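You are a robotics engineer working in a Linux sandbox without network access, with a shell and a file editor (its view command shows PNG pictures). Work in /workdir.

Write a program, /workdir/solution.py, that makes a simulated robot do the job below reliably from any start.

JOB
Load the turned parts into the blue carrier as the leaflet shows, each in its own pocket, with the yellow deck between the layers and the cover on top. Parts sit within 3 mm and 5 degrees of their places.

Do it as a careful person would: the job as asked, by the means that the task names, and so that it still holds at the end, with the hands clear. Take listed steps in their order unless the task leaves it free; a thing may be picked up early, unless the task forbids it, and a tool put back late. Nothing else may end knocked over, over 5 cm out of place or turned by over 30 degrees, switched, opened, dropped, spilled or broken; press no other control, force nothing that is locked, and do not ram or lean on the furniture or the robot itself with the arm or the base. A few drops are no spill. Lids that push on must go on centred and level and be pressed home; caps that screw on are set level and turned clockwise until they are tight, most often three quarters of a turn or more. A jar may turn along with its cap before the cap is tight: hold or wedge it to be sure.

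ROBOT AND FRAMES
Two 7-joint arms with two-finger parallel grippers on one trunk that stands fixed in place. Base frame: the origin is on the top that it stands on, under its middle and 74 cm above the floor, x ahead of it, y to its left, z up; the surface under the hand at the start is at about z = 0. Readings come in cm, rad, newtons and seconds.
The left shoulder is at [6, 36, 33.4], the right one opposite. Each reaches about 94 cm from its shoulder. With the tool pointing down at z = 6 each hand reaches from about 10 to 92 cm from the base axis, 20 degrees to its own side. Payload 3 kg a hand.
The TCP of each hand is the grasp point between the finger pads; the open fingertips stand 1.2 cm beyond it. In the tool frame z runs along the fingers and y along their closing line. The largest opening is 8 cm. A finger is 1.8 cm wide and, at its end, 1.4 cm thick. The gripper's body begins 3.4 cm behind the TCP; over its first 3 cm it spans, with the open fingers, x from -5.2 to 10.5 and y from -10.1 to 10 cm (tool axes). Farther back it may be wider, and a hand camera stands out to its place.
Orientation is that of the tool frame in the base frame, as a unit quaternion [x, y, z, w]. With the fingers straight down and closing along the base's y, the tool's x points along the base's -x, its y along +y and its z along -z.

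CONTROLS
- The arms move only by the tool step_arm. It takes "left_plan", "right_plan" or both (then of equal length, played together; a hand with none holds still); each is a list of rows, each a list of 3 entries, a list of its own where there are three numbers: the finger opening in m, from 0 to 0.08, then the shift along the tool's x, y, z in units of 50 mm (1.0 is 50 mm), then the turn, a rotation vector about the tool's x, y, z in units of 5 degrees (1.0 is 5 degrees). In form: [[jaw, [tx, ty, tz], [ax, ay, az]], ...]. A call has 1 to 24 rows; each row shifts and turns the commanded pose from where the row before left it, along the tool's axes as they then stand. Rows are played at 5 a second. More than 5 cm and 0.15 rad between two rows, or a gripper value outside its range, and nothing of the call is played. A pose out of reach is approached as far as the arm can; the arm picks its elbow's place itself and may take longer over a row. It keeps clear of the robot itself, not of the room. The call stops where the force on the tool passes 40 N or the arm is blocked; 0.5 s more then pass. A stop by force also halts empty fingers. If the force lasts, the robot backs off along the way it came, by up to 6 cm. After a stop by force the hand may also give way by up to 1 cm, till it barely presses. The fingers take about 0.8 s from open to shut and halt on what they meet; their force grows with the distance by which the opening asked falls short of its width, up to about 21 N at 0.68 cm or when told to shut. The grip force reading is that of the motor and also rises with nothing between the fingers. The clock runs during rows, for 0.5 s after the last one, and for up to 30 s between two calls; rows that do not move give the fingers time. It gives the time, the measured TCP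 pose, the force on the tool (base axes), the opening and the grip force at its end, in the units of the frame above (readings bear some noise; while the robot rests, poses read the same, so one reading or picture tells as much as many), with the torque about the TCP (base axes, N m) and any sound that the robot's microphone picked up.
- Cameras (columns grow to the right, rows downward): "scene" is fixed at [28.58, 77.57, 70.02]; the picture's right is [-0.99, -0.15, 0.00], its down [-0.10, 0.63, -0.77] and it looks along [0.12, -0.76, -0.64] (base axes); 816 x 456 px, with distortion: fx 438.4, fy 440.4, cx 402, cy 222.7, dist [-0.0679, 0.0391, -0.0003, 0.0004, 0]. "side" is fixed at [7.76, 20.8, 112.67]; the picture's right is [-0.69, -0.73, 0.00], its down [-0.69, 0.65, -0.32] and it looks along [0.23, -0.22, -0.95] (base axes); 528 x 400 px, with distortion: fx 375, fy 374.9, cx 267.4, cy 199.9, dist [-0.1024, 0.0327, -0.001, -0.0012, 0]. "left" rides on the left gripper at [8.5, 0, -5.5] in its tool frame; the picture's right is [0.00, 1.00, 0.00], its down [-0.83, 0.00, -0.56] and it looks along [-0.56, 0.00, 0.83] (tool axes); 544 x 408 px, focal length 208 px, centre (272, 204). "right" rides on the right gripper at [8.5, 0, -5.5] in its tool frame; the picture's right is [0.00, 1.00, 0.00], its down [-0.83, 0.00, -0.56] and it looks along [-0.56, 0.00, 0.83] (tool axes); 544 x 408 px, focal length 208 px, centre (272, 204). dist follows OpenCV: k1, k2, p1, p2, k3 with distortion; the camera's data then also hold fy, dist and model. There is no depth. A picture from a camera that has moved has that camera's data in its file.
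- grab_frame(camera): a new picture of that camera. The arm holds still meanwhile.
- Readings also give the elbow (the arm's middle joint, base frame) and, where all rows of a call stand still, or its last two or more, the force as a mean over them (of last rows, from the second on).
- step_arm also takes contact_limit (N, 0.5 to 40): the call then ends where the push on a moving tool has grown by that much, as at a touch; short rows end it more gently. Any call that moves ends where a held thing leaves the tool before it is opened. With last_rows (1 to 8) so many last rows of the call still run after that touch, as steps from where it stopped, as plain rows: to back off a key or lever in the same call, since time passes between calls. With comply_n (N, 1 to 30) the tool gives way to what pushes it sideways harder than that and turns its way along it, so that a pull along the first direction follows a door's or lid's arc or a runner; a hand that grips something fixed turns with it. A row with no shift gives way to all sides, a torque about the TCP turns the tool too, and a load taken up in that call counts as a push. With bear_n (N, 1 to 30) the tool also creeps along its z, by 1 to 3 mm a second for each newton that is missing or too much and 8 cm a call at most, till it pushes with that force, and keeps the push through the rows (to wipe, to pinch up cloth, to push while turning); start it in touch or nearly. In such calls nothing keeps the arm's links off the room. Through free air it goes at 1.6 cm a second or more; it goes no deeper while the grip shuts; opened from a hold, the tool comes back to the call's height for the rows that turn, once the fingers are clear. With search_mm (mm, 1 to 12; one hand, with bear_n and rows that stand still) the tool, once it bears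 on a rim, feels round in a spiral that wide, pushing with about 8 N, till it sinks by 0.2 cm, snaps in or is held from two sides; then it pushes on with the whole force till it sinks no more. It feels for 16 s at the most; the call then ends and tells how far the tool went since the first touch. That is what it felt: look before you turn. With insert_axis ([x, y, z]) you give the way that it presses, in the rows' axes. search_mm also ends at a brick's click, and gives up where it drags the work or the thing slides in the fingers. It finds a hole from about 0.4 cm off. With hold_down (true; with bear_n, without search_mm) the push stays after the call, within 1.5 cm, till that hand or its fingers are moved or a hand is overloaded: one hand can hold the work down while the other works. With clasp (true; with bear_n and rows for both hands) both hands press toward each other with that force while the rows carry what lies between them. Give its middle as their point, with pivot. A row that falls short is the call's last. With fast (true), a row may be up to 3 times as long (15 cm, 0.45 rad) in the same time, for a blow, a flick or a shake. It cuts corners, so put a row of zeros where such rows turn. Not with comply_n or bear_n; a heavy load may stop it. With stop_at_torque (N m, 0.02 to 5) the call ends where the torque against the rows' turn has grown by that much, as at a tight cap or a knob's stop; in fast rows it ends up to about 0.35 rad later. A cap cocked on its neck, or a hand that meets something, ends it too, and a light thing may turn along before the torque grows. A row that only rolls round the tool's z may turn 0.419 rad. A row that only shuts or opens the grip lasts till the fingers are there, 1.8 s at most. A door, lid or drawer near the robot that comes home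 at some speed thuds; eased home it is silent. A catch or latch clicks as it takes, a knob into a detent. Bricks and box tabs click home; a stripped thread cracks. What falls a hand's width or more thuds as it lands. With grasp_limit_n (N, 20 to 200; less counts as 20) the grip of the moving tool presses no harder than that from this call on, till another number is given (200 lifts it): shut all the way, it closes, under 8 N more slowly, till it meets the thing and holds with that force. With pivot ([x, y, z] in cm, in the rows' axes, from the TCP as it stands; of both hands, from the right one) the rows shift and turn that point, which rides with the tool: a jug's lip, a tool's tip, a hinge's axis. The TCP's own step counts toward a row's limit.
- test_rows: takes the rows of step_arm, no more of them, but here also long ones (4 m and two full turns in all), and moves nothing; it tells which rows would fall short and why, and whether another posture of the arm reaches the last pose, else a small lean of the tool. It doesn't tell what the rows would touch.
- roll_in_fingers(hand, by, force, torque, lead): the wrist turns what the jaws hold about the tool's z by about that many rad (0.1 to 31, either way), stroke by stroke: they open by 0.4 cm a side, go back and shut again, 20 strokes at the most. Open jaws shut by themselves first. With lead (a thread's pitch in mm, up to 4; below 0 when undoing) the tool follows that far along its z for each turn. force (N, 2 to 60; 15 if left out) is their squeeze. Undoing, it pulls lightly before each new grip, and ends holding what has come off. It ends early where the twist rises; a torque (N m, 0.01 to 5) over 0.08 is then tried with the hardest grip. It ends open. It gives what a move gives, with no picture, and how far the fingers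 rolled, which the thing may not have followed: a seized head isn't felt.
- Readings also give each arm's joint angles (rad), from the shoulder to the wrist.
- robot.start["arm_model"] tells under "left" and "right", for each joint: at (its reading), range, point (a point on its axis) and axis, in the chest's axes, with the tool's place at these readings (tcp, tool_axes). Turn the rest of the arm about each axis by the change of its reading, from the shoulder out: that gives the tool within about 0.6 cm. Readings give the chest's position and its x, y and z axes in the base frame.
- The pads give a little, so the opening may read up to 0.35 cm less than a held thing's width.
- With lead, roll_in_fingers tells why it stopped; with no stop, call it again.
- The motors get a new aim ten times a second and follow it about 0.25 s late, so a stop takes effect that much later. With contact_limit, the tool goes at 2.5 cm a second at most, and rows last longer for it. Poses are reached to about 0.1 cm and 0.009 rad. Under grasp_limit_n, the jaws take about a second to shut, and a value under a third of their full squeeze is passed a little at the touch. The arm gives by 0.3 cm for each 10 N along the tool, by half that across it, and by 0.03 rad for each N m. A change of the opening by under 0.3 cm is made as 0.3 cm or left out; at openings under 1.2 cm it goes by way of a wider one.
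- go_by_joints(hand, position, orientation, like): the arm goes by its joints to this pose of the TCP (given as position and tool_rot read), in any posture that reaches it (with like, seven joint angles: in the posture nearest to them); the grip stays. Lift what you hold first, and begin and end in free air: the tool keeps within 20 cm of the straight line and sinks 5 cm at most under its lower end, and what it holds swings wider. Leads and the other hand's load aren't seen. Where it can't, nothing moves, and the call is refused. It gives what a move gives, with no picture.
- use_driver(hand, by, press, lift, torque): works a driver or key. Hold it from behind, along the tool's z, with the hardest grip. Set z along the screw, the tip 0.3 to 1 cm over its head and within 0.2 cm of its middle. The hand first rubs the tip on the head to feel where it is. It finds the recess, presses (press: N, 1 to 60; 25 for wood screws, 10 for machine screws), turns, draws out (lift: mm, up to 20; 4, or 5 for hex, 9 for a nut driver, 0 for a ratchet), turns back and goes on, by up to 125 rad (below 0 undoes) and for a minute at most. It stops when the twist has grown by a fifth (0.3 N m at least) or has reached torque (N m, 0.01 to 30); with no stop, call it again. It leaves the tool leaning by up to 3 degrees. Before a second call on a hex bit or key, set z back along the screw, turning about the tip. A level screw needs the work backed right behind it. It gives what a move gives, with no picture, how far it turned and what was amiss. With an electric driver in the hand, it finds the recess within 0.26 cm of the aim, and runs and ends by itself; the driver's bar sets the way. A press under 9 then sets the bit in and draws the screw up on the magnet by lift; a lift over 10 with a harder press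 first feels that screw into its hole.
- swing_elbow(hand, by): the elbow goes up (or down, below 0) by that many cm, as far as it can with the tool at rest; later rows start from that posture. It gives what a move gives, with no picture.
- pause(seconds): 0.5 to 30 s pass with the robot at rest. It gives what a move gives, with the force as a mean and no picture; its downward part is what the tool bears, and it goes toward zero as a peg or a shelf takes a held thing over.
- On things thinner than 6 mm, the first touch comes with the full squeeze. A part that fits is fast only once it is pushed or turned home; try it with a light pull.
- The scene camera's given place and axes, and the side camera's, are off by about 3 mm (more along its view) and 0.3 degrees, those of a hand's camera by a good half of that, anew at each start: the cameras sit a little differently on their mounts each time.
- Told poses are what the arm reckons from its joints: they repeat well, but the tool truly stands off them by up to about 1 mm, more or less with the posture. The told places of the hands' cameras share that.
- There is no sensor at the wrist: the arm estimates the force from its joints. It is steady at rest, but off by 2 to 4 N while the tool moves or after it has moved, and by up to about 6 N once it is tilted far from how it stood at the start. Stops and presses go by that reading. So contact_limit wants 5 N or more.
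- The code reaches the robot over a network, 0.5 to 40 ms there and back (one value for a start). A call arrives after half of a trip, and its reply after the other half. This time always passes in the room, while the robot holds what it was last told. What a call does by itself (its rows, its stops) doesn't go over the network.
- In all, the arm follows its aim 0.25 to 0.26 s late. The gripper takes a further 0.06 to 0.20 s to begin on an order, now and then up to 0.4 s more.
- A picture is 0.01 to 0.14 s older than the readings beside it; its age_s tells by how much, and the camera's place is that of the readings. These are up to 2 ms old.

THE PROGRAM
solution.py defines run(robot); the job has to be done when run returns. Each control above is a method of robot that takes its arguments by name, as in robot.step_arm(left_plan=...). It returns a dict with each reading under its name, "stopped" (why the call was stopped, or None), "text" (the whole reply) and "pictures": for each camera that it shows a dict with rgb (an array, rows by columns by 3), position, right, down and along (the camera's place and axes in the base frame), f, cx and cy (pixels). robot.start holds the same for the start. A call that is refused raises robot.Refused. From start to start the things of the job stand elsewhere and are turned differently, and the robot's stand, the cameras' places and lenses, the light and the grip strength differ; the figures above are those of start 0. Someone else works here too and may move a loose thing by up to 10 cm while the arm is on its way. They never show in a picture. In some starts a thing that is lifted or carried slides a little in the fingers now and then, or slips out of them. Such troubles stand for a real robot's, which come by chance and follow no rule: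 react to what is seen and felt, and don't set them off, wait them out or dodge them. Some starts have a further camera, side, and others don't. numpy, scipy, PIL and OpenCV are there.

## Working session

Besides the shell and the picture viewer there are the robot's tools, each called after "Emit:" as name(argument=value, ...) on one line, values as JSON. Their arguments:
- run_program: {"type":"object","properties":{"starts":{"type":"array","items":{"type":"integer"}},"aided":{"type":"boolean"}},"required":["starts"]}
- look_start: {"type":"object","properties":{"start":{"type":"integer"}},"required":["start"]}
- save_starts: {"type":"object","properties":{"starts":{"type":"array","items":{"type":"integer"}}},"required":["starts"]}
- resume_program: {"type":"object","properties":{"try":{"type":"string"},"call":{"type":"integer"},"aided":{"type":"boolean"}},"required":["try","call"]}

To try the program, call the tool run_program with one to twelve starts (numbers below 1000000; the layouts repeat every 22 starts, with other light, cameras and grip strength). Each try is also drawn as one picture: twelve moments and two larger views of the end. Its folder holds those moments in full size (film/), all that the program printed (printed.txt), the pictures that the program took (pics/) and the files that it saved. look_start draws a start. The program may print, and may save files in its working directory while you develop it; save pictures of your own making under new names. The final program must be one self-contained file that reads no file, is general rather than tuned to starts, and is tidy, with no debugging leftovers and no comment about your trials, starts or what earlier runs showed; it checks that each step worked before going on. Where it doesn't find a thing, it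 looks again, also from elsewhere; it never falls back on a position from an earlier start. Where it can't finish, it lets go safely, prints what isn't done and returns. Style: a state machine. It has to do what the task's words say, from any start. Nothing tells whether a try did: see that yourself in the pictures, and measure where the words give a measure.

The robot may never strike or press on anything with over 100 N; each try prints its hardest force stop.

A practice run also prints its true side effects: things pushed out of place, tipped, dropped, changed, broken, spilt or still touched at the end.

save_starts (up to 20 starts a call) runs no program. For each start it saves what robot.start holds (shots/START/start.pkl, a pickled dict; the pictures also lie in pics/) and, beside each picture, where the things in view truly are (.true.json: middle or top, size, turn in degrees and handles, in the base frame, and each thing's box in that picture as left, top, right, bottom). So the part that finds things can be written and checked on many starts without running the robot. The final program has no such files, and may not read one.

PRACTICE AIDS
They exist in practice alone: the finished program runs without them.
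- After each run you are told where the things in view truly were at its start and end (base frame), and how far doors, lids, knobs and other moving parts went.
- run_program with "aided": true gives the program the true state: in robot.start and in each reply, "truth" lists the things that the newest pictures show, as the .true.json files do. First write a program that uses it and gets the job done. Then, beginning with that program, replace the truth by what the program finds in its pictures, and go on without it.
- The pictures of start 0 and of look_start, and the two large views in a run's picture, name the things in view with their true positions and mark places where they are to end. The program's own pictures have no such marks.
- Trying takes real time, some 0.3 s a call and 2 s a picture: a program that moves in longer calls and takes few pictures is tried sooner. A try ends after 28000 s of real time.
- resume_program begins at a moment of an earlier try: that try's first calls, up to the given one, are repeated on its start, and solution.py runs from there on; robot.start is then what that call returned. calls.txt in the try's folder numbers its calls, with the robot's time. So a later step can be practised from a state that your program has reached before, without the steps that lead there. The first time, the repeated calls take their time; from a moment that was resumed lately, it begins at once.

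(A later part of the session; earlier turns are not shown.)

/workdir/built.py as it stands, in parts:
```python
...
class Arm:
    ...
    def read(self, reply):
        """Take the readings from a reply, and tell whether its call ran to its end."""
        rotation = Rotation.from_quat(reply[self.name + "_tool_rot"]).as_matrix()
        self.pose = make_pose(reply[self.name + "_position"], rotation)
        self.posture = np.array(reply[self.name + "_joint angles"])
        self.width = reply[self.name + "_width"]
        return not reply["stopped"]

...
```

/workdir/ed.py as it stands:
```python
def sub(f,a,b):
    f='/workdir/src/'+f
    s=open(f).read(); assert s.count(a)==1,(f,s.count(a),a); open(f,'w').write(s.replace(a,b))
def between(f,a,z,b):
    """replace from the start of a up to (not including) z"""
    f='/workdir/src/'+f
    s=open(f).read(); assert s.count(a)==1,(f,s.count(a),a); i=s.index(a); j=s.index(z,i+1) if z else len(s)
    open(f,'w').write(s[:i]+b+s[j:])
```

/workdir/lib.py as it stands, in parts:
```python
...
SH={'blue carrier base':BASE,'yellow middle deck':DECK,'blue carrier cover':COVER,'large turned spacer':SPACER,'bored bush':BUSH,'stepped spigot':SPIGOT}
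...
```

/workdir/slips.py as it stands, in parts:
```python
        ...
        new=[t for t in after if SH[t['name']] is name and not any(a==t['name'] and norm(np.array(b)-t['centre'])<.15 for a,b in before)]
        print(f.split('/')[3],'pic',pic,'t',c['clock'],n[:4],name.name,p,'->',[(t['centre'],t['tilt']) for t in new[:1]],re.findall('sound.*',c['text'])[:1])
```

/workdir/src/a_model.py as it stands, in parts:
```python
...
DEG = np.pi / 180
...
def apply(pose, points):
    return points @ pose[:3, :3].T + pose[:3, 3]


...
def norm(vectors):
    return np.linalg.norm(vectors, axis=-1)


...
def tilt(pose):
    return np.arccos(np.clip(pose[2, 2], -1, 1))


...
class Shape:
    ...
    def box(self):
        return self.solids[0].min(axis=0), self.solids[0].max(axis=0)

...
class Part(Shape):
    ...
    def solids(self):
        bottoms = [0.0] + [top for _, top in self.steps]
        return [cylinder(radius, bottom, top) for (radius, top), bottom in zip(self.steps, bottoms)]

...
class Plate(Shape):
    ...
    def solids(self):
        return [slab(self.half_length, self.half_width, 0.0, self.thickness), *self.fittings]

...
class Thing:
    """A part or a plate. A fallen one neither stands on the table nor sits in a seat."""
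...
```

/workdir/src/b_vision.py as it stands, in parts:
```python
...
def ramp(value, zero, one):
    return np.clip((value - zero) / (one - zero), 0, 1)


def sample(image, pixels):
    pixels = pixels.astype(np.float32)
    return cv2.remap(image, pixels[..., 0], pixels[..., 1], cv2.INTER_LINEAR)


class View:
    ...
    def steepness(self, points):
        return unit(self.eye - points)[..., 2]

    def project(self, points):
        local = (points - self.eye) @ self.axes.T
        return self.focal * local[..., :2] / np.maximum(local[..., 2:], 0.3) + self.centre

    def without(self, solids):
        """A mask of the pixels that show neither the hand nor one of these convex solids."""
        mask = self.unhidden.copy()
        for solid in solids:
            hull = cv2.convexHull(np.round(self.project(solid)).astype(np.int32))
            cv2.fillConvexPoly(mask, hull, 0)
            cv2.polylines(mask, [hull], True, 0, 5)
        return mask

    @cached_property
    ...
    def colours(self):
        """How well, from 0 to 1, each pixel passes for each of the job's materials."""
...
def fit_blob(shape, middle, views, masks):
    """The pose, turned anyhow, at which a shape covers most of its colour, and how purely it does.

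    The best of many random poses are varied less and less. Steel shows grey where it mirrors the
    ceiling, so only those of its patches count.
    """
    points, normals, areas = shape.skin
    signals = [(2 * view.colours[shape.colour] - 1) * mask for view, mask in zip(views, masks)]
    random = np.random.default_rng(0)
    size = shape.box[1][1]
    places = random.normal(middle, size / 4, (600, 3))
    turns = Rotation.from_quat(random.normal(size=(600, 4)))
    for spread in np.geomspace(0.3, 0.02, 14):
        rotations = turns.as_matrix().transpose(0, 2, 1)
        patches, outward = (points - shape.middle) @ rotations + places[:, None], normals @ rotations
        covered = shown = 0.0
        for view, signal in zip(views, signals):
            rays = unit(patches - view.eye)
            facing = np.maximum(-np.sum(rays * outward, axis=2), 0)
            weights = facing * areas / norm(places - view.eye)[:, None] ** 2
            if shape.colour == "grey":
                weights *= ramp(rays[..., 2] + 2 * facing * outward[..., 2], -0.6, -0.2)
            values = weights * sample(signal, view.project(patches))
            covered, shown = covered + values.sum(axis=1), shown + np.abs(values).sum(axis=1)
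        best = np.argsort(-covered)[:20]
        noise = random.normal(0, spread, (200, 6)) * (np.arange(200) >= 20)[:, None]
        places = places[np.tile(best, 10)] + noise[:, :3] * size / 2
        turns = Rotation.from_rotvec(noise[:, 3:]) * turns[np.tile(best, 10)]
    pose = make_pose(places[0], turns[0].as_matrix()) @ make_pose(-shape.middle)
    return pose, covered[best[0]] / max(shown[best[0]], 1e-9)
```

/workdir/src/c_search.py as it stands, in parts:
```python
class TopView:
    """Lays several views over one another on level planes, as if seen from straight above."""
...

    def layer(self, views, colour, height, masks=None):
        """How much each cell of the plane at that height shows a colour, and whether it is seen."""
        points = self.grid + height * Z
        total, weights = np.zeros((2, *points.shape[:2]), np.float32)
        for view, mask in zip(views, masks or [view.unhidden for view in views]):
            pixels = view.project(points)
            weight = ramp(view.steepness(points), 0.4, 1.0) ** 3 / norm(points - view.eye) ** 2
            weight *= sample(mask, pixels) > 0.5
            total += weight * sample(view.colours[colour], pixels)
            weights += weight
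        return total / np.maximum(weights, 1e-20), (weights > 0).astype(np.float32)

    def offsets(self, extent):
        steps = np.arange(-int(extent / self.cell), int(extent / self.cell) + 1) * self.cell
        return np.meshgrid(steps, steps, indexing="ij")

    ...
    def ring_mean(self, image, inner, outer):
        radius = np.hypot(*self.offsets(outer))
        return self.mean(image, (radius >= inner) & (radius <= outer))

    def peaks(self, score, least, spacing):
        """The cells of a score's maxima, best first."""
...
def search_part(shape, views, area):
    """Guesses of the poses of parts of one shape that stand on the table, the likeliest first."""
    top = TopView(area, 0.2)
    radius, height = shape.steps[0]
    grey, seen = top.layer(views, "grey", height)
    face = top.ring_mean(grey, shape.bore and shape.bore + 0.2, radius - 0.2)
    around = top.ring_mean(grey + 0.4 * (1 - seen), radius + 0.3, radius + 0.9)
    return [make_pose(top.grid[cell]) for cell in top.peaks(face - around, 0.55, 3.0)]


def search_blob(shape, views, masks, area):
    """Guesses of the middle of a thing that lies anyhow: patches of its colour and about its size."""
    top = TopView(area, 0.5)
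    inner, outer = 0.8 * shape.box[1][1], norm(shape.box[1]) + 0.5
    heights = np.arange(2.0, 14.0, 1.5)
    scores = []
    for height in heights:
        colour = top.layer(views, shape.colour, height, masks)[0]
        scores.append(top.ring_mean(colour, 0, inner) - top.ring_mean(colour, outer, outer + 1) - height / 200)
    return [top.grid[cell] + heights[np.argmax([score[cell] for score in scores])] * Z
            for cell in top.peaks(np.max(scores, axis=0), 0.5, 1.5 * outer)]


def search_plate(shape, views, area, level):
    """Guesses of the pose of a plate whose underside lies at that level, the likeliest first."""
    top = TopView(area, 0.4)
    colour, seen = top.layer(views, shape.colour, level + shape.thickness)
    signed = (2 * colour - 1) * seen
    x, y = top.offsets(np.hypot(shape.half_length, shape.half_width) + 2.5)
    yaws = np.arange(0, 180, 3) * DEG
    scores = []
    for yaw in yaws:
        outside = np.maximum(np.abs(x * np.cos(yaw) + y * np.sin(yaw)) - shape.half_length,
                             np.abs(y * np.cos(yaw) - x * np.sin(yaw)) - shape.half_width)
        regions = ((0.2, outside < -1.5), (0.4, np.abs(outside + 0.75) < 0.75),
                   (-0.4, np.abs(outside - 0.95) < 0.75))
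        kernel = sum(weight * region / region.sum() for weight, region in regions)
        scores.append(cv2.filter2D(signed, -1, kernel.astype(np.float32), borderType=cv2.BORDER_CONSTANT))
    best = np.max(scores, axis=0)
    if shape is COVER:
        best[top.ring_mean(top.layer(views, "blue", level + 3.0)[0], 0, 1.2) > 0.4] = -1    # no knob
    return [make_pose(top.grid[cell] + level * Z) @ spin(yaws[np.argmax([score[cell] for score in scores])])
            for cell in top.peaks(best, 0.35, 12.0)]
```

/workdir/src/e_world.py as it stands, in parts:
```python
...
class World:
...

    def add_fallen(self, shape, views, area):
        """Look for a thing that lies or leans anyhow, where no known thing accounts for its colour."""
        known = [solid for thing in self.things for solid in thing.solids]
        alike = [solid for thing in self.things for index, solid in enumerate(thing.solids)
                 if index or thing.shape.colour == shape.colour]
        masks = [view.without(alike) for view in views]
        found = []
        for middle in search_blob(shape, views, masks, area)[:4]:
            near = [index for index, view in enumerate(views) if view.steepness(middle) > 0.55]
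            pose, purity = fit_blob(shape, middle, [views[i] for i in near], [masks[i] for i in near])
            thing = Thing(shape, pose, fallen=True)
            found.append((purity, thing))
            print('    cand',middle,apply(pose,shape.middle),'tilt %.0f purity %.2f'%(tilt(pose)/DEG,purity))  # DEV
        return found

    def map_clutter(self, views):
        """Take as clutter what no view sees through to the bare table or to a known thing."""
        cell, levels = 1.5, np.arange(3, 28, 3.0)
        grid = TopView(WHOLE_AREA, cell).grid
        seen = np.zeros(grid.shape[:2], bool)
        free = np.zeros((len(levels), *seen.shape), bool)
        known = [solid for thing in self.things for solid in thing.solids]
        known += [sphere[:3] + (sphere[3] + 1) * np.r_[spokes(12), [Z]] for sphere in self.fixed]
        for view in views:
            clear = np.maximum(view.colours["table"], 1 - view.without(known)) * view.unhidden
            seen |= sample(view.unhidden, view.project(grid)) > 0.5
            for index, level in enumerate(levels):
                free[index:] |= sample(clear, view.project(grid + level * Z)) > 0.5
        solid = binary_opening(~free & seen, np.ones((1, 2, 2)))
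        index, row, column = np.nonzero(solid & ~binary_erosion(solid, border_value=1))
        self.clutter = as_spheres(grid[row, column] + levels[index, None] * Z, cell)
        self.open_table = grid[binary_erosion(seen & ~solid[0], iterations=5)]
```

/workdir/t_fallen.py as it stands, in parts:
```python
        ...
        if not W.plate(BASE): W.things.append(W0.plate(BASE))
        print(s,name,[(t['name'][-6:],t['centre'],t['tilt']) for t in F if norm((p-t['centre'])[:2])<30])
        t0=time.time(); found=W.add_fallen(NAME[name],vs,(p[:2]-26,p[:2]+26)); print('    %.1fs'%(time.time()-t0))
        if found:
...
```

View /workdir/tmp/a.png

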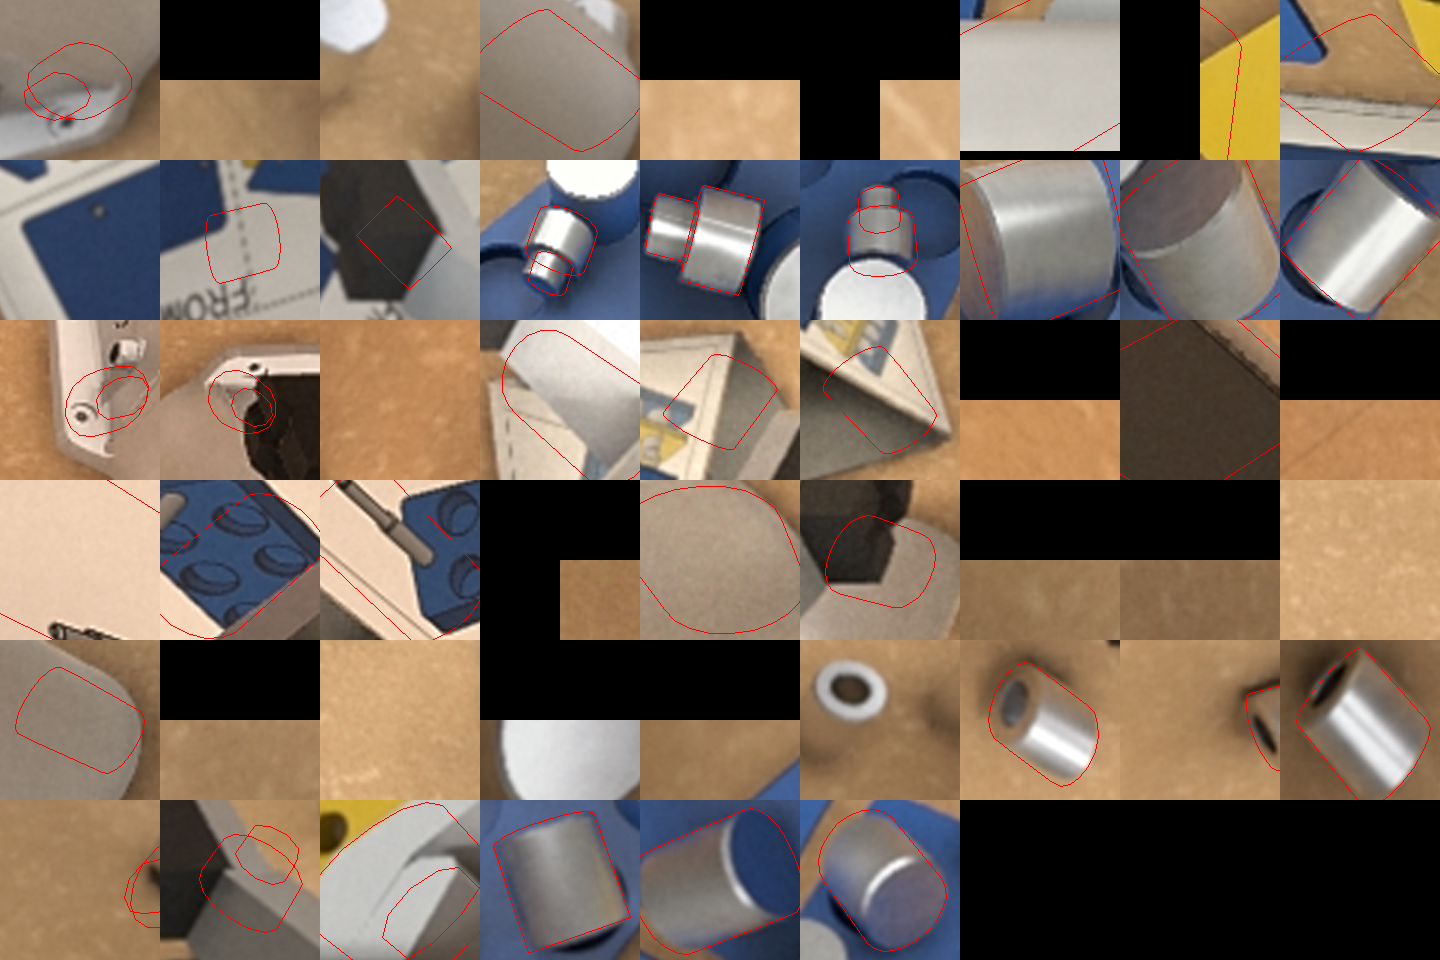

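```bash
cd /workdir && python - <<'E'
from ed import *
between('c_search.py','''    def layer(self''','''    def offsets''','''    def layer(self, views, images, height):
        """The mean of the views' images in each cell of a plane, and whether the cell is seen."""
        points = self.grid + height * Z
        total, weights = np.zeros((2, *points.shape[:2]), np.float32)
        for view, image in zip(views, images):
            pixels = view.project(points)
            weight = ramp(view.steepness(points), 0.4, 1.0) ** 3 / norm(points - view.eye) ** 2
            weight *= sample(view.unhidden, pixels) > 0.5
            total += weight * sample(image, pixels)
            weights += weight
        return total / np.maximum(weights, 1e-20), (weights > 0).astype(np.float32)

    def colour(self, views, shape, height):
        return self.layer(views, [view.colours[shape.colour] for view in views], height)

''')
sub('c_search.py','top.layer(views, "grey", height)','top.colour(views, shape, height)')
sub('c_search.py','top.layer(views, shape.colour, level + shape.thickness)','top.colour(views, shape, level + shape.thickness)')
sub('c_search.py','top.layer(views, "blue", level + 3.0)','top.colour(views, shape, level + 3.0)')
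between('c_search.py','def search_blob','def search_plate','''def search_blob(shape, views, blobs, grounds, area):
    """Guesses of the middle of a thing that lies anyhow: blobs of its size with ground round them."""
    top = TopView(area, 0.5)
    inner, outer = 0.8 * shape.box[1][1], norm(shape.box[1]) + 0.5
    heights = np.arange(2.0, 14.0, 1.5)
    scores = [top.ring_mean(top.layer(views, blobs, height)[0], 0, inner)
              * top.ring_mean(top.layer(views, grounds, height)[0], outer, outer + 1) - height / 200
              for height in heights]
    return [top.grid[cell] + heights[np.argmax([score[cell] for score in scores])] * Z
            for cell in top.peaks(np.max(scores, axis=0), 0.3, 1.5 * outer)]


''')
between('e_world.py','    def add_fallen','    def map_clutter','''    def add_fallen(self, shape, views, area):
        """Note things that lie or lean anyhow, where no known thing accounts for their colour."""
        known = [solid for thing in self.things for solid in thing.solids]
        alike = [solid for thing in self.things for index, solid in enumerate(thing.solids)
                 if index or thing.shape.colour == shape.colour]
        masks = [view.without(alike) for view in views]
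        blobs = [view.colours[shape.colour] * mask for view, mask in zip(views, masks)]
        grounds = [view.ground(known) * (1 - blob) for view, blob in zip(views, blobs)]
        found = []
        for middle in search_blob(shape, views, blobs, grounds, area)[:5]:
            pose, purity = fit_blob(shape, middle, views, masks)
            thing = Thing(shape, pose, fallen=True)
            points = np.concatenate(thing.solids)
            rings = [view.without([points], 1) - view.without([points], 13) for view in views]
            isolation = np.vdot(rings, grounds) / max(np.sum(rings), 1)
            support = min([points[:, 2].min(), *(cdist(points, solid).min() for solid in known)])
            print('    cand',apply(pose,shape.middle),'tilt %.0f purity %.2f iso %.2f sup %.1f'%(tilt(pose)/DEG,purity,isolation,support))  # DEV
            if purity > 0.7 and isolation > 0.55 and abs(support) < 1.2:
                found.append((purity + isolation, thing))
        return found

''')
sub('e_world.py','''            clear = np.maximum(view.colours["table"], 1 - view.without(known)) * view.unhidden
''','''            clear = view.ground(known)
''')
sub('b_vision.py','''    def without(self, solids):''','''    def without(self, solids, border=5):''')
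sub('b_vision.py','''True, 0, 5)
        return mask
''','''True, 0, border)
        return mask

    def ground(self, solids):
        """How well each pixel passes for the bare table or one of these convex solids."""
        return np.maximum(self.colours["table"], 1 - self.without(solids)) * self.unhidden
''')
sub('b_vision.py','''    signals = [(2 * view.colours[shape.colour] - 1) * mask for view, mask in zip(views, masks)]
''','''    signals = [(view, (2 * view.colours[shape.colour] - 1) * mask)
               for view, mask in zip(views, masks) if view.steepness(middle) > 0.4]
''')
sub('b_vision.py','for view, signal in zip(views, signals):','for view, signal in signals:')
E
python t_fallen.py x 0 1 4 100 103 105 | sed 's/  */ /g; s/purity/p/; s/cand//' | awk '/^[0-9]+ [a-z]/{printf "\n%s",$0; next}{printf " |%s",$0}' | sed "s/[(),']//g" | sed -E 's/(\.[0-9])[0-9][0-9]/\1/g' | cut -c1-420
```

```text
0 spigot [spigot [32.9 14.1 1.6] 90] |  [32.2 14.6 1.7] tilt 94 p 0.93 iso 0.98 sup 0.1 |  [47.4 -6.1 13.8] tilt 99 p 0.73 iso 0.71 sup 10.8 |  [57.3 15.5 6.72 ] tilt 68 p 0.90 iso 0.30 sup 3.6 |  [22.9 33.6 14.7] tilt 25 p 0.74 iso 0.33 sup 13.2 |  [11.0 20.3 12.28 ] tilt 49 p 0.99 iso 0.21 sup 5.4 | 2.6s
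0 bush [d bush [44.3 44.1 2.0] 90] |  [44.4 44.2 2.0] tilt 87 p 0.95 iso 0.98 sup -0.1 |  [57.0 35.3 14.6] tilt 42 p 1.00 iso 0.36 sup 12.0 |  [55.0 24.0 9.2] tilt 145 p 1.00 iso 0.40 sup 6.3 |  [25.2 36.9 15.4] tilt 20 p 1.00 iso 0.17 sup 13.1 |  [62.0 20.8 4.8] tilt 145 p 1.00 iso 0.15 sup 2.2 | 1.6s
0 spacer [spigot [32.9 14.1 1.6] 90 spacer [28.8 17.8 2.4] 90] |  [28.7 17.71 2.4] tilt 86 p 0.97 iso 0.94 sup -0.1 |  [12.2 26.7 8.8] tilt 23 p 1.00 iso 0.21 sup 3.5 |  [43.9 40.4 3.7] tilt 92 p 0.08 iso 0.93 sup 1.3 |  [48.76 18.5 11.5] tilt 18 p 0.61 iso 0.78 sup 7.2 |  [4.6 5.5 9.8] tilt 106 p 0.87 iso 0.13 sup 6.9 | 1.6s
0 bush [d bush [53.9 7.9 3.3] 90 spigot [32.9 14.1 1.6] 90 spacer [28.8 17.8 2.4] 90] |  [29.6 17.4 4.0] tilt 61 p 1.00 iso 0.67 sup 1.5 |  [53.9 7.8 3.5] tilt 86 p 0.82 iso 0.98 sup 0.3 |  [60.5 16.2 3.2] tilt 66 p 0.99 iso 0.39 sup 0.7 |  [35.3 7.9 12.59 ] tilt 164 p 0.01 iso 0.95 sup 4.4 |  [37.1 19.1 11.1] tilt 86 p 0.29 iso 0.93 sup 8.9 | 1.7s
0 spigot [d bush [53.9 7.9 3.3] 90 spigot [32.9 14.1 1.6] 90 spigot [29.1 -14.6 3.9] 90] |  [34.4 3.5 12.6] tilt 156 p 0.71 iso 0.88 sup 1.2 |  [ 28.6 -13.8 3.8] tilt 99 p 0.97 iso 0.99 sup 0.3 |  [54.2 7.6 4.3] tilt 121 p 0.90 iso 0.62 sup 1.0 |  [ 54.0 -17.1 6.7] tilt 117 p 0.87 iso 0.49 sup 4.4 |  [ 9.8 -4.3 6.6] tilt 105 p 0.81 iso 0.51 sup 4.9 | 2.6s
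0 spacer [d bush [53.9 7.9 3.3] 90 spigot [32.9 14.1 1.6] 90 spacer [28.8 17.8 2.4] 90 spigot [29.1 -14.6 3.9] 90 spacer [27.0 -3.8 4.2] 113] |  [26.7 -3.3 3.5] tilt 90 p 0.97 iso 0.88 sup 0.3 |  [ 28.3 -13.1 2.9] tilt 121 p 0.51 iso 0.96 sup -0.3 |  [56.6 6.5 5.2] tilt 110 p 0.83 iso 0.26 sup 1.5 |  [31.1 10.7 14.4] tilt 108 p 0.54 iso 0.84 sup 5.0 |  [ 13.5 -26.63 6.1] tilt 109 p 0.84 iso 0.79 sup 3.1 | 1.6s
1 spigot [spigot [40.4 -43.1 1.6] 90] |  [ 39.6 -42.7 1.3] tilt 88 p 0.97 iso 0.99 sup -0.2 |  [ 58.8 -53.34 12.39 ] tilt 71 p 0.99 iso 0.18 sup 10.6 |  [ 23.2 -44.31 12.4] tilt 90 p 0.27 iso 0.74 sup 8.5 |  [ 58.0 -21.05 9.9] tilt 79 p 0.98 iso 0.38 sup 8.2 |  [ 25.3 -34.34 14.6] tilt 106 p 1.00 iso 0.11 sup 9.3 | 2.5s
1 bush [d bush [45.7 57.8 2.0] 90] |  [45.5 57.84 1.9] tilt 88 p 0.96 iso 0.99 sup -0.1 |  [42.0 72.2 11.1] tilt 23 p 0.75 iso 0.58 sup 8.7 |  [27.3 43.14 14.5] tilt 37 p 1.00 iso 0.23 sup 8.3 |  [57.9 32.2 6.2] tilt 135 p 0.97 iso 0.67 sup 2.5 |  [29.98 71.9 10.1] tilt 130 p 1.00 iso 0.39 sup 7.5 | 1.7s
1 bush [d bush [52.4 27.3 3.2] 0] |  [52.3 27.1 3.1] tilt 177 p 0.91 iso 0.99 sup 0.1 |  [61.7 27.1 2.3] tilt 110 p 1.00 iso 0.34 sup -0.1 |  [68.7 27.7 10.2] tilt 142 p 1.00 iso 0.02 sup 7.6 |  [25.6 35.2 11.4] tilt 140 p 0.78 iso 0.63 sup 4.2 |  [76.9 35.6 4.51 ] tilt 122 p 0.85 iso 0.31 sup 1.9 | 2.0s
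1 spigot [d bush [52.4 27.3 3.2] 0 spigot [13.7 10.9 1.6] 90] |  [13.0 11.0 1.8] tilt 98 p 0.96 iso 0.99 sup 0.1 |  [45.7 15.2 11.7] tilt 122 p 0.93 iso 0.46 sup 8.3 |  [49.5 14.0 8.8] tilt 58 p 0.95 iso 0.33 sup 5.6 |  [19.8 28.7 13.4] tilt 108 p 0.86 iso 0.49 sup 7.6 |  [6.7 6.3 8.0] tilt 109 p 0.91 iso 0.39 sup 6.2 | 3.5s
4 spigot [spigot [40.2 38.0 1.6] 90] |  [39.3 38.0 1.63 ] tilt 95 p 0.95 iso 0.98 sup -0.1 |  [54.6 28.0 11.8] tilt 103 p 0.99 iso 0.60 sup 10.1 |  [50.6 18.5 12.9] tilt 79 p 0.75 iso 0.20 sup 9.8 |  [60.8 16.6 4.2] tilt 78 p 1.00 iso 0.13 sup 2.3 |  [59.1 25.9 10.2] tilt 79 p 1.00 iso 0.18 sup 8.5 | 3.8s
4 bush [spigot [40.2 38.0 1.6] 90 d bush [41.1 31.8 2.0] 90] |  [41.0 32.0 2.1] tilt 90 p 0.98 iso 0.98 sup 0.1 |  [63.1 14.9 1.9] tilt 29 p 1.00 iso 0.40 sup -0.6 |  [25.84 49.6 9.6] tilt 148 p 1.00 iso 0.39 sup 7.1 |  [51.4 13.9 12.6] tilt 165 p 0.70 iso 0.39 sup 7.7 |  [21.9 24.8 14.8] tilt 43 p 1.00 iso 0.21 sup 7.4 | 2.3s
4 spacer [spacer [28.5 24.0 2.4] 90 spigot [40.2 38.0 1.6] 90 d bush [41.1 31.8 2.0] 90] |  [28.4 24.0 2.9] tilt 90 p 0.96 iso 1.00 sup 0.6 |  [41.27 31.8 0.0] tilt 171 p 0.63 iso 0.98 sup -2.8 |  [48.4 13.4 11.62 ] tilt 90 p 0.97 iso 0.85 sup 6.0 |  [12.5 33.8 3.6] tilt 122 p 0.96 iso 0.45 sup 0.3 |  [16.7 24.7 15.3] tilt 109 p 0.99 iso 0.29 sup 7.3 | 2.0s
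4 bush [d bush [55.0 6.2 3.0] 62 spacer [28.5 24.0 2.4] 90 d bush [41.1 31.8 2.0] 90] |  [30.8 20.1 7.4] tilt 63 p 0.88 iso 0.94 sup 4.9 |  [55.2 6.3 2.8] tilt 121 p 0.83 iso 0.98 sup 0.2 |  [62.17 14.0 3.32 ] tilt 116 p 0.99 iso 0.35 sup 0.7 |  [41.0 31.6 3.5] tilt 44 p 0.86 iso 0.81 sup 0.9 |  [28.3 24.5 2.91 ] tilt 122 p 1.00 iso 0.77 sup 0.3 | 2.0s
4 spigot [d bush [55.0 6.2 3.0] 62 spigot [30.9 -8.5 4.1] 0] |  [54.2 6.0 4.23 ] tilt 112 p 0.88 iso 0.74 sup 1.1 |  [31.2 -8.2 3.0] tilt 167 p 1.00 iso 0.98 sup 0.2 |  [50.2 0.54 11.1] tilt 101 p 0.72 iso 0.61 sup 6.1 |  [ 11.1 -29.23 2.31 ] tilt 121 p 0.90 iso 0.59 sup 0.2 |  [ 58.3 -21.1 6.1] tilt 132 p 0.54 iso 0.23 sup 3.5 | 3.6s
100 spigot [spigot [16.4 -7.2 1.6] 90] |  [16.1 -6.4 1.5] tilt 100 p 0.96 iso 0.99 sup -0.2 |  [ 7.0 -28.3 3.3] tilt 114 p 1.00 iso 0.12 sup 1.4 |  [ 8.85 -20.0 13.6] tilt 106 p 0.97 iso 0.29 sup 7.6 |  [ 10.9 -32.8 2.9] tilt 64 p 1.00 iso 0.11 sup 1.0 |  [ 14.6 -27.5 14.4] tilt 123 p 1.00 iso 0.23 sup 12.0 | 3.5s
100 bush [spigot [16.4 -7.2 1.6] 90] |  [15.9 -6.3 0.7] tilt 112 p 0.58 iso 0.95 sup -1.8 |  [50.74 -1.3 8.3] tilt 71 p 0.61 iso 0.47 sup 4.7 |  [ 13.9 -26.8 8.5] tilt 157 p 1.00 iso 0.21 sup 6.1 |  [ 16.3 -17.6 15.1] tilt 132 p 0.97 iso 0.27 sup 8.5 |  [ 11.5 -32.5 3.12 ] tilt 156 p 1.00 iso 0.16 sup 0.7 | 2.1s
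100 spacer [spigot [16.4 -7.2 1.6] 90] |  [18.7 26.7 14.9] tilt 96 p 0.32 iso 0.73 sup 10.4 |  [ 7.3 28.0 4.8] tilt 66 p 1.00 iso 0.19 sup 1.6 |  [-6.9 17.72 5.6] tilt 108 p 1.00 iso 0.05 sup 2.6 |  [ 8.66 33.2 2.5] tilt 27 p 1.00 iso 0.02 sup -0.8 |  [-0.1 2.9 1.3] tilt 65 p 0.84 iso 0.37 sup -1.9 | 2.1s
100 bush [d bush [46.9 30.0 3.2] 0] |  [27.6 38.8 13.5] tilt 93 p 0.36 iso 0.70 sup 8.1 |  [61.2 33.3 2.69 ] tilt 116 p 1.00 iso 0.29 sup 0.1 |  [46.9 29.9 3.1] tilt 176 p 0.87 iso 1.00 sup 0.1 |  [23.6 26.4 15.1] tilt 94 p 0.73 iso 0.38 sup 6.1 |  [72.0 41.8 3.0] tilt 44 p 0.93 iso 0.42 sup 0.4 | 2.0s
100 spigot [spigot [30.7 13.0 4.1] 0 d bush [46.9 30.0 3.2] 0 spigot [16.4 -7.2 1.6] 90] |  [16.1 -6.46 1.5] tilt 91 p 0.91 iso 0.98 sup -0.1 |  [30.7 13.0 3.3] tilt 177 p 1.00 iso 0.99 sup 0.1 |  [22.1 26.7 12.4] tilt 91 p 0.29 iso 0.69 sup 7.7 |  [47.7 30.9 2.5] tilt 14 p 0.45 iso 0.95 sup 0.1 |  [55.7 14.0 5.4 ] tilt 109 p 0.66 iso 0.51 sup 2.3 | 3.5s
100 spacer [spigot [30.7 13.0 4.1] 0 spacer [34.3 6.5 8.6] 0 d bush [46.9 30.0 3.2] 0 spigot [16.4 -7.2 1.6] 90] |  [15.8 -6.8 0.0] tilt 4 p 0.11 iso 1.00 sup -2.6 |  [31.2 12.6 2.3] tilt 107 p 0.19 iso 0.99 sup -0.7 |  [52.9 20.2 7.8] tilt 54 p 0.95 iso 0.45 sup 3.2 |  [48.1 -1.8 12.8] tilt 3 p -0.30 iso 0.83 sup 7.7 |  [59.8 9.2 2.7] tilt 121 p 0.71 iso 0.42 sup -0.5 | 2.2s
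103 spigot [spigot [15.0 2.1 1.6] 90] |  [14.93 1.36 1.6] tilt 92 p 0.98 iso 1.00 sup 0.0 |  [19.82 20.5 13.9] tilt 96 p 0.21 iso 0.71 sup 7.3 |  [ 7.2 26.0 4.6] tilt 112 p 1.00 iso 0.12 sup 2.8 |  [ 10.8 -21.9 8.5] tilt 105 p 1.00 iso 0.11 sup 3.2 |  [ 6.2 17.7 14.4] tilt 109 p 1.00 iso 0.15 sup 10.2 | 3.3s
103 bush [d bush [47.2 32.0 2.0] 90] |  [47.3 32.0 2.0] tilt 84 p 0.85 iso 0.98 sup -0.1 |  [60.82 10.2 6.2] tilt 157 p 0.97 iso 0.33 sup 3.3 |  [28.43 40.1 15.1] tilt 42 p 0.96 iso 0.35 sup 10.8 |  [22.7 25.3 12.9] tilt 63 p 0.39 iso 0.62 sup 7.5 |  [35.2 56.7 3.6] tilt 66 p 0.91 iso 0.53 sup 1.1 | 1.9s
103 spacer [] |  [ 64.91 -33.9 2.8] tilt 32 p 0.84 iso 0.34 sup -0.5 |  [ 59.6 -74.0 11.37 ] tilt 75 p 0.95 iso 0.29 sup 8.4 |  [ 37.0 -65.8 15.45 ] tilt 73 p 1.00 iso 0.23 sup 12.4 |  [ 47.7 -72.8 12.6] tilt 113 p 0.87 iso 0.41 sup 9.5 | 1.6s
103 bush [d bush [47.2 32.0 2.0] 90 d bush [53.5 6.3 3.2] 0] |  [63.0 5.6 2.3] tilt 119 p 0.99 iso 0.33 sup -0.3 |  [53.4 6.3 2.9] tilt 177 p 0.97 iso 1.00 sup 0.2 |  [47.3 31.4 3.3] tilt 60 p 0.85 iso 0.94 sup 0.7 |  [ 60.03 -14.3 5.7] tilt 27 p 0.51 iso 0.34 sup 3.3 |  [73.0 4.79 4.0] tilt 119 p 1.00 iso 0.03 sup 1.4 | 2.0s
103 spacer [spigot [15.0 2.1 1.6] 90 spacer [35.5 -10.9 4.2] 68 d bush [53.5 6.3 3.2] 0] |  [ 35.7 -10.8 3.9] tilt 106 p 1.00 iso 0.96 sup 0.2 |  [14.5 1.4 -1.3] tilt 7 p 0.52 iso 0.98 sup -4.1 |  [ 46.6 -16.9 12.4] tilt 90 p 0.06 iso 0.66 sup 8.4 |  [52.0 4.2 11.2] tilt 143 p 0.83 iso 0.59 sup 4.4 |  [ 15.1 -24.4 9.3] tilt 105 p 1.00 iso 0.34 sup 4.4 | 1.9s
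105 spigot [spigot [16.3 0.9 1.6] 90] |  [16.2 1.7 1.7] tilt 98 p 0.89 iso 0.99 sup 0.0 |  [38.1 -8.3 13.2] tilt 105 p 0.83 iso 0.47 sup 4.4 |  [ 2.65 10.2 10.0] tilt 105 p 1.00 iso 0.39 sup 8.2 |  [ 8.09 11.4 14.5] tilt 104 p 1.00 iso 0.08 sup 12.4 |  [10.3 23.5 6.6] tilt 106 p 1.00 iso 0.25 sup 3.9 | 2.8s
105 bush [d bush [38.3 22.7 2.0] 90] |  [38.3 22.6 1.9] tilt 85 p 0.93 iso 0.99 sup -0.1 |  [17.5 1.9 1.4] tilt 89 p 0.27 iso 1.00 sup -0.6 |  [23.8 36.1 12.0] tilt 43 p 1.00 iso 0.41 sup 9.4 |  [42.4 40.6 12.7] tilt 118 p 0.96 iso 0.49 sup 10.2 |  [53.2 2.2 13.4] tilt 144 p 0.49 iso 0.50 sup 8.8 | 1.6s
105 spacer [spacer [44.4 -64.7 2.4] 90] |  [ 44.4 -64.4 2.2] tilt 92 p 0.88 iso 0.96 sup -0.2 |  [ 25.7 -45.3 13.5] tilt 73 p 1.00 iso 0.60 sup 6.0 |  [ 61.4 -43.2 7.56 ] tilt 73 p 0.91 iso 0.65 sup 4.5 |  [ 50.6 -45.2 13.3] tilt 108 p 0.34 iso 0.67 sup 9.3 |  [ 60.9 -80.2 12.9] tilt 107 p 0.97 iso 0.10 sup 9.9 | 1.6s
105 bush [d bush [63.6 4.0 2.0] 90 d bush [38.3 22.7 2.0] 90] |  [37.7 12.8 9.1] tilt 94 p 0.19 iso 0.96 sup 6.9 |  [62.1 1.9 4.1] tilt 139 p 0.97 iso 0.23 sup 1.5 |  [38.1 22.7 2.0] tilt 97 p 0.92 iso 0.98 sup -0.2 |  [ 57.6 -21.3 5.4] tilt 130 p 0.69 iso 0.32 sup 2.8 |  [ 60.4 -10.4 3.5] tilt 64 p 1.00 iso 0.21 sup 1.0 | 1.8s
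105 spigot [spigot [16.3 0.9 1.6] 90 spigot [31.4 -19.5 3.9] 90] |  [15.7 1.5 1.6] tilt 140 p 0.75 iso 0.97 sup -0.9 |  [ 31.4 -19.11 4.1] tilt 173 p 0.99 iso 0.97 sup 0.1 |  [49.0 -5.9 11.7] tilt 126 p 0.18 iso 0.66 sup 6.0 |  [ 11.71 -10.6 10.04 ] tilt 104 p 0.85 iso 0.51 sup 8.2 |  [ 20.9 -33.7 14.0] tilt 111 p 0.90 iso 0.49 sup 8.6 | 3.1s
105 spacer [spacer [34.8 -27.0 4.1] 110 spigot [16.3 0.9 1.6] 90 spigot [31.3 -17.9 3.9] 90] |  [ 34.9 -27.0 3.9] tilt 82 p 0.98 iso 0.95 sup 0.2 |  [ 33.1 -18.3 3.3] tilt 69 p 0.73 iso 0.99 sup 0.1 |  [48.2 -4.0 12.3] tilt 91 p 0.17 iso 0.79 sup 6.4 |  [ 18.0 -35.5 12.2] tilt 71 p 0.57 iso 0.58 sup 9.2 |  [ 50.8 -26.3 8.0] tilt 73 p 0.50 iso 0.60 sup 4.7 | 1.9s
```

View /workdir/tmp/a.png

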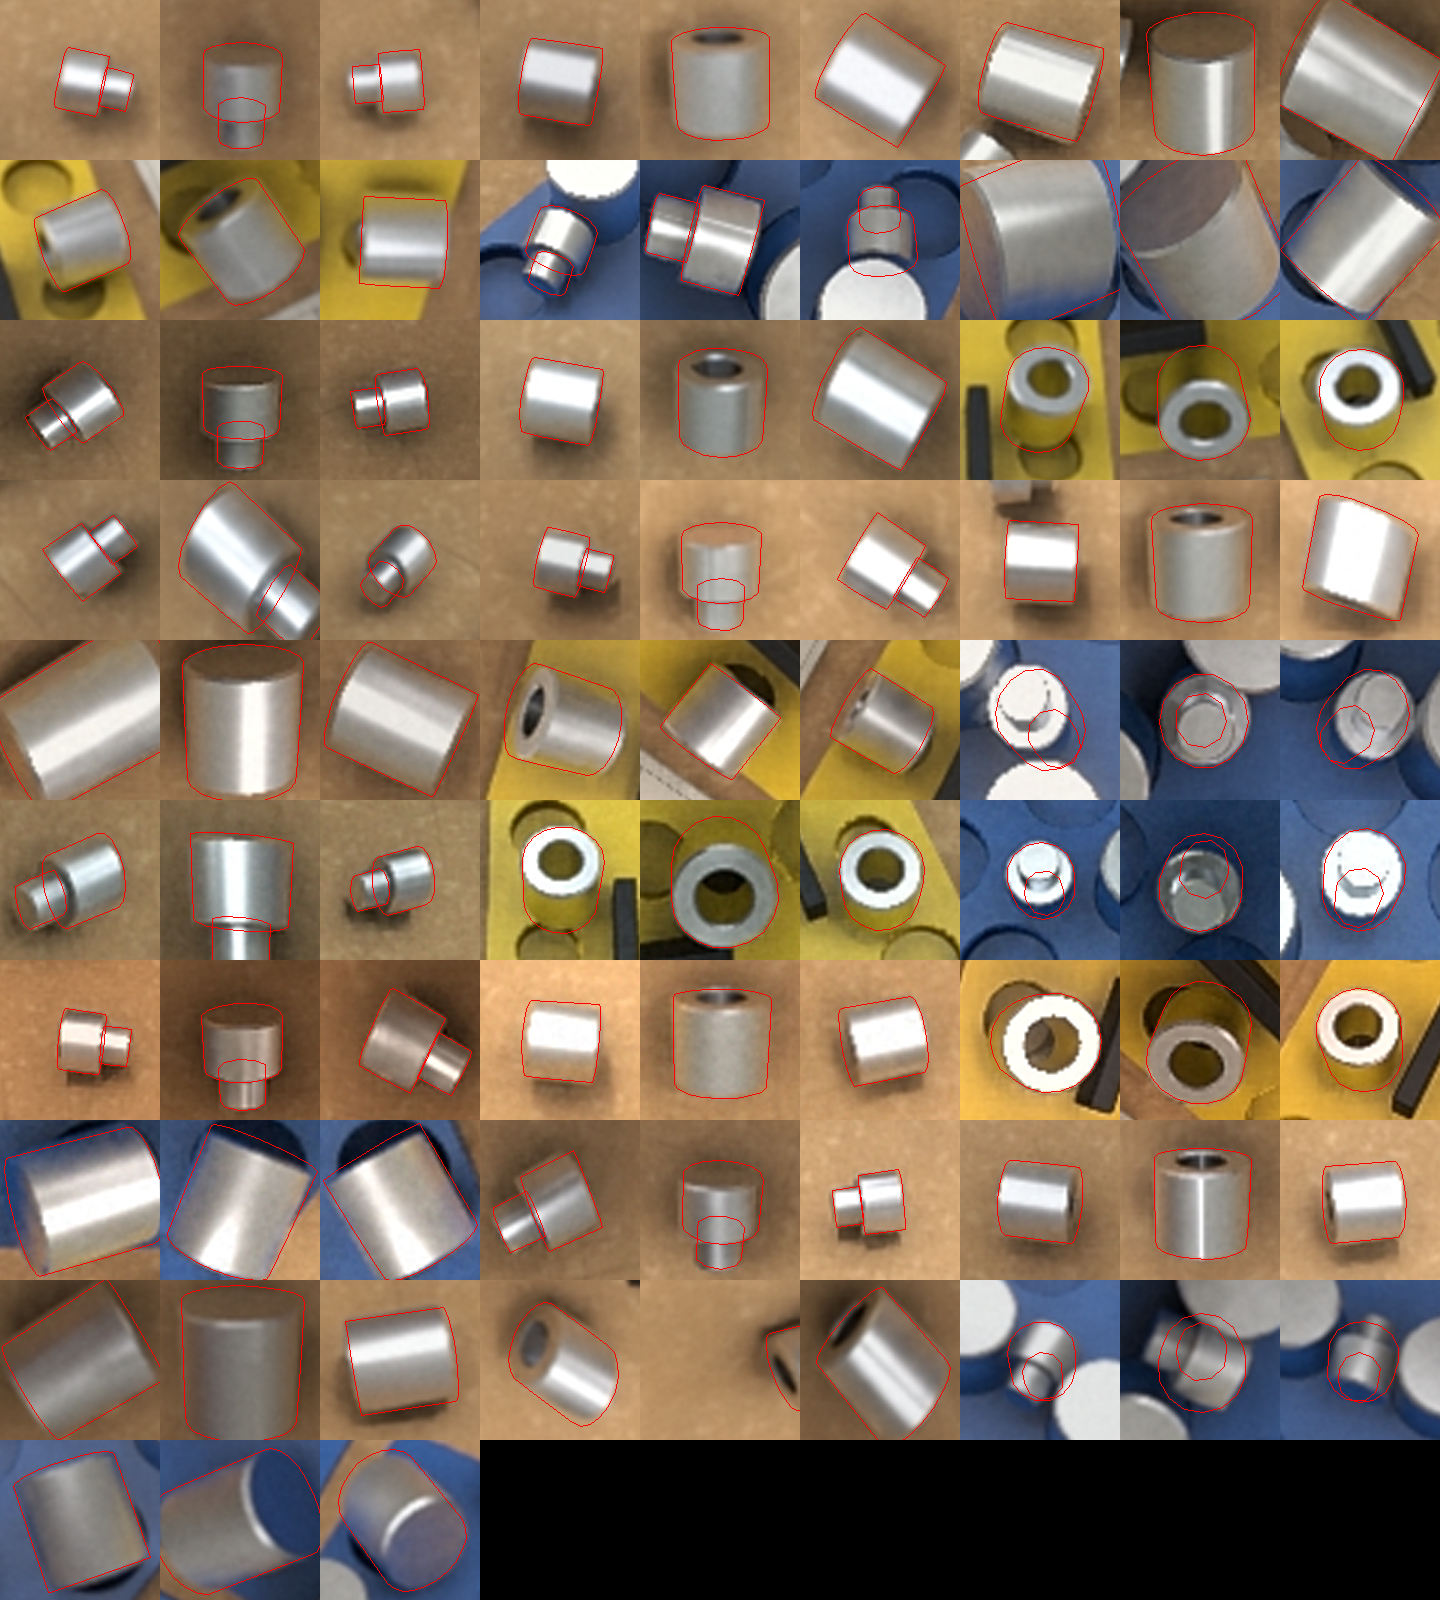

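```bash
cd /workdir && python - <<'E'
from ed import *
sub('b_vision.py','''        best = np.argsort(-covered)[:20]
''','''        possible = (rotations[:, 2, 2] > -0.5) & (patches[..., 2].min(axis=1) > -0.2)
        best = np.argsort(-covered - possible)[:20]
''')
sub('b_vision.py','covered = shown = 0.0','covered, shown = np.zeros((2, len(places)))')
sub('e_world.py','''            print('    cand',apply(pose,shape.middle),'tilt %.0f purity %.2f iso %.2f sup %.1f'%(tilt(pose)/DEG,purity,isolation,support))  # DEV
            if purity > 0.7 and isolation > 0.55 and''','''            thing.note = 'tilt %.0f p %.2f iso %.2f sup %.1f' % (tilt(pose)/DEG, purity, isolation, support)  # DEV
            if purity > 0.75 and isolation > 0.65 and''')
E
python - <<'E'
s=open('/workdir/t_fallen.py').read()
s=s.replace("if norm((p-t['centre'])[:2])<30])","if norm((p-t['centre'])[:2])<20 and SH[t['name']].name==name],end=' ')").replace("(t['name'][-6:],t['centre'],t['tilt'])","(t['centre'],t['tilt'])").replace("print('    %.1fs'%(time.time()-t0))","print(*[(apply(t.pose,t.shape.middle).round(1).tolist(),t.note) for _,t in found])")
open('/workdir/t_fallen.py','w').write(s)
E
python t_fallen.py x 4 100 105 | grep spigot; python t_fallen.py p 0 1 4 100 103 105; python -c "
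import cv2; a=cv2.imread('/workdir/tmp/a.png'); cv2.imwrite('/workdir/tmp/a.png',cv2.resize(a,None,fx=.6,fy=.6,interpolation=cv2.INTER_AREA))"
```

```text
4 spigot [([40.2, 38.0, 1.6], 90)] ([39.4, 38.0, 1.6], 'tilt 92 p 0.95 iso 0.99 sup 0.0')
4 spigot [([30.9, -8.5, 4.1], 0)] ([54.2, 6.0, 4.3], 'tilt 111 p 0.87 iso 0.74 sup 1.2') ([30.2, -8.7, 3.2], 'tilt 42 p 0.99 iso 0.99 sup 0.3')
100 spigot [([16.4, -7.2, 1.6], 90)] ([16.1, -6.4, 1.6], 'tilt 100 p 0.96 iso 1.00 sup -0.1')
100 spigot [([30.7, 13.0, 4.1], 0)] ([16.3, -6.2, 1.8], 'tilt 88 p 0.84 iso 0.98 sup 0.2') ([30.8, 12.9, 3.3], 'tilt 6 p 0.99 iso 0.99 sup 0.1')
105 spigot [([16.3, 0.9, 1.6], 90)] ([16.2, 1.7, 1.8], 'tilt 98 p 0.88 iso 0.99 sup 0.1')
105 spigot [([31.4, -19.5, 3.9], 90)] ([16.2, -0.4, 2.6], 'tilt 91 p 0.81 iso 0.95 sup 1.0') ([31.3, -18.6, 3.9], 'tilt 95 p 0.98 iso 1.00 sup 0.2')
0 deck [([19.8, -12.4, 5.0], 28)] ([20.8, -12.6, 3.5], 'tilt 22 p 0.91 iso 0.86 sup 0.1')
1 deck [([30.6, 8.4, 9.6], 24)] ([30.4, 6.8, 8.3], 'tilt 21 p 0.91 iso 0.81 sup 0.2')
4 deck [([41.1, -10.3, 5.7], 36)] 
100 deck [([22.9, 6.6, 4.1], 17)] ([23.4, 6.2, 3.0], 'tilt 10 p 0.93 iso 0.95 sup 0.1')
103 deck [([19.8, -7.5, 5.0], 28)] ([20.7, -7.4, 3.9], 'tilt 21 p 0.95 iso 0.88 sup 0.2')
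105 deck [([17.6, -20.2, 3.1], 8)] ([18.3, -22.3, 1.6], 'tilt 2 p 0.83 iso 0.81 sup 0.1')
```

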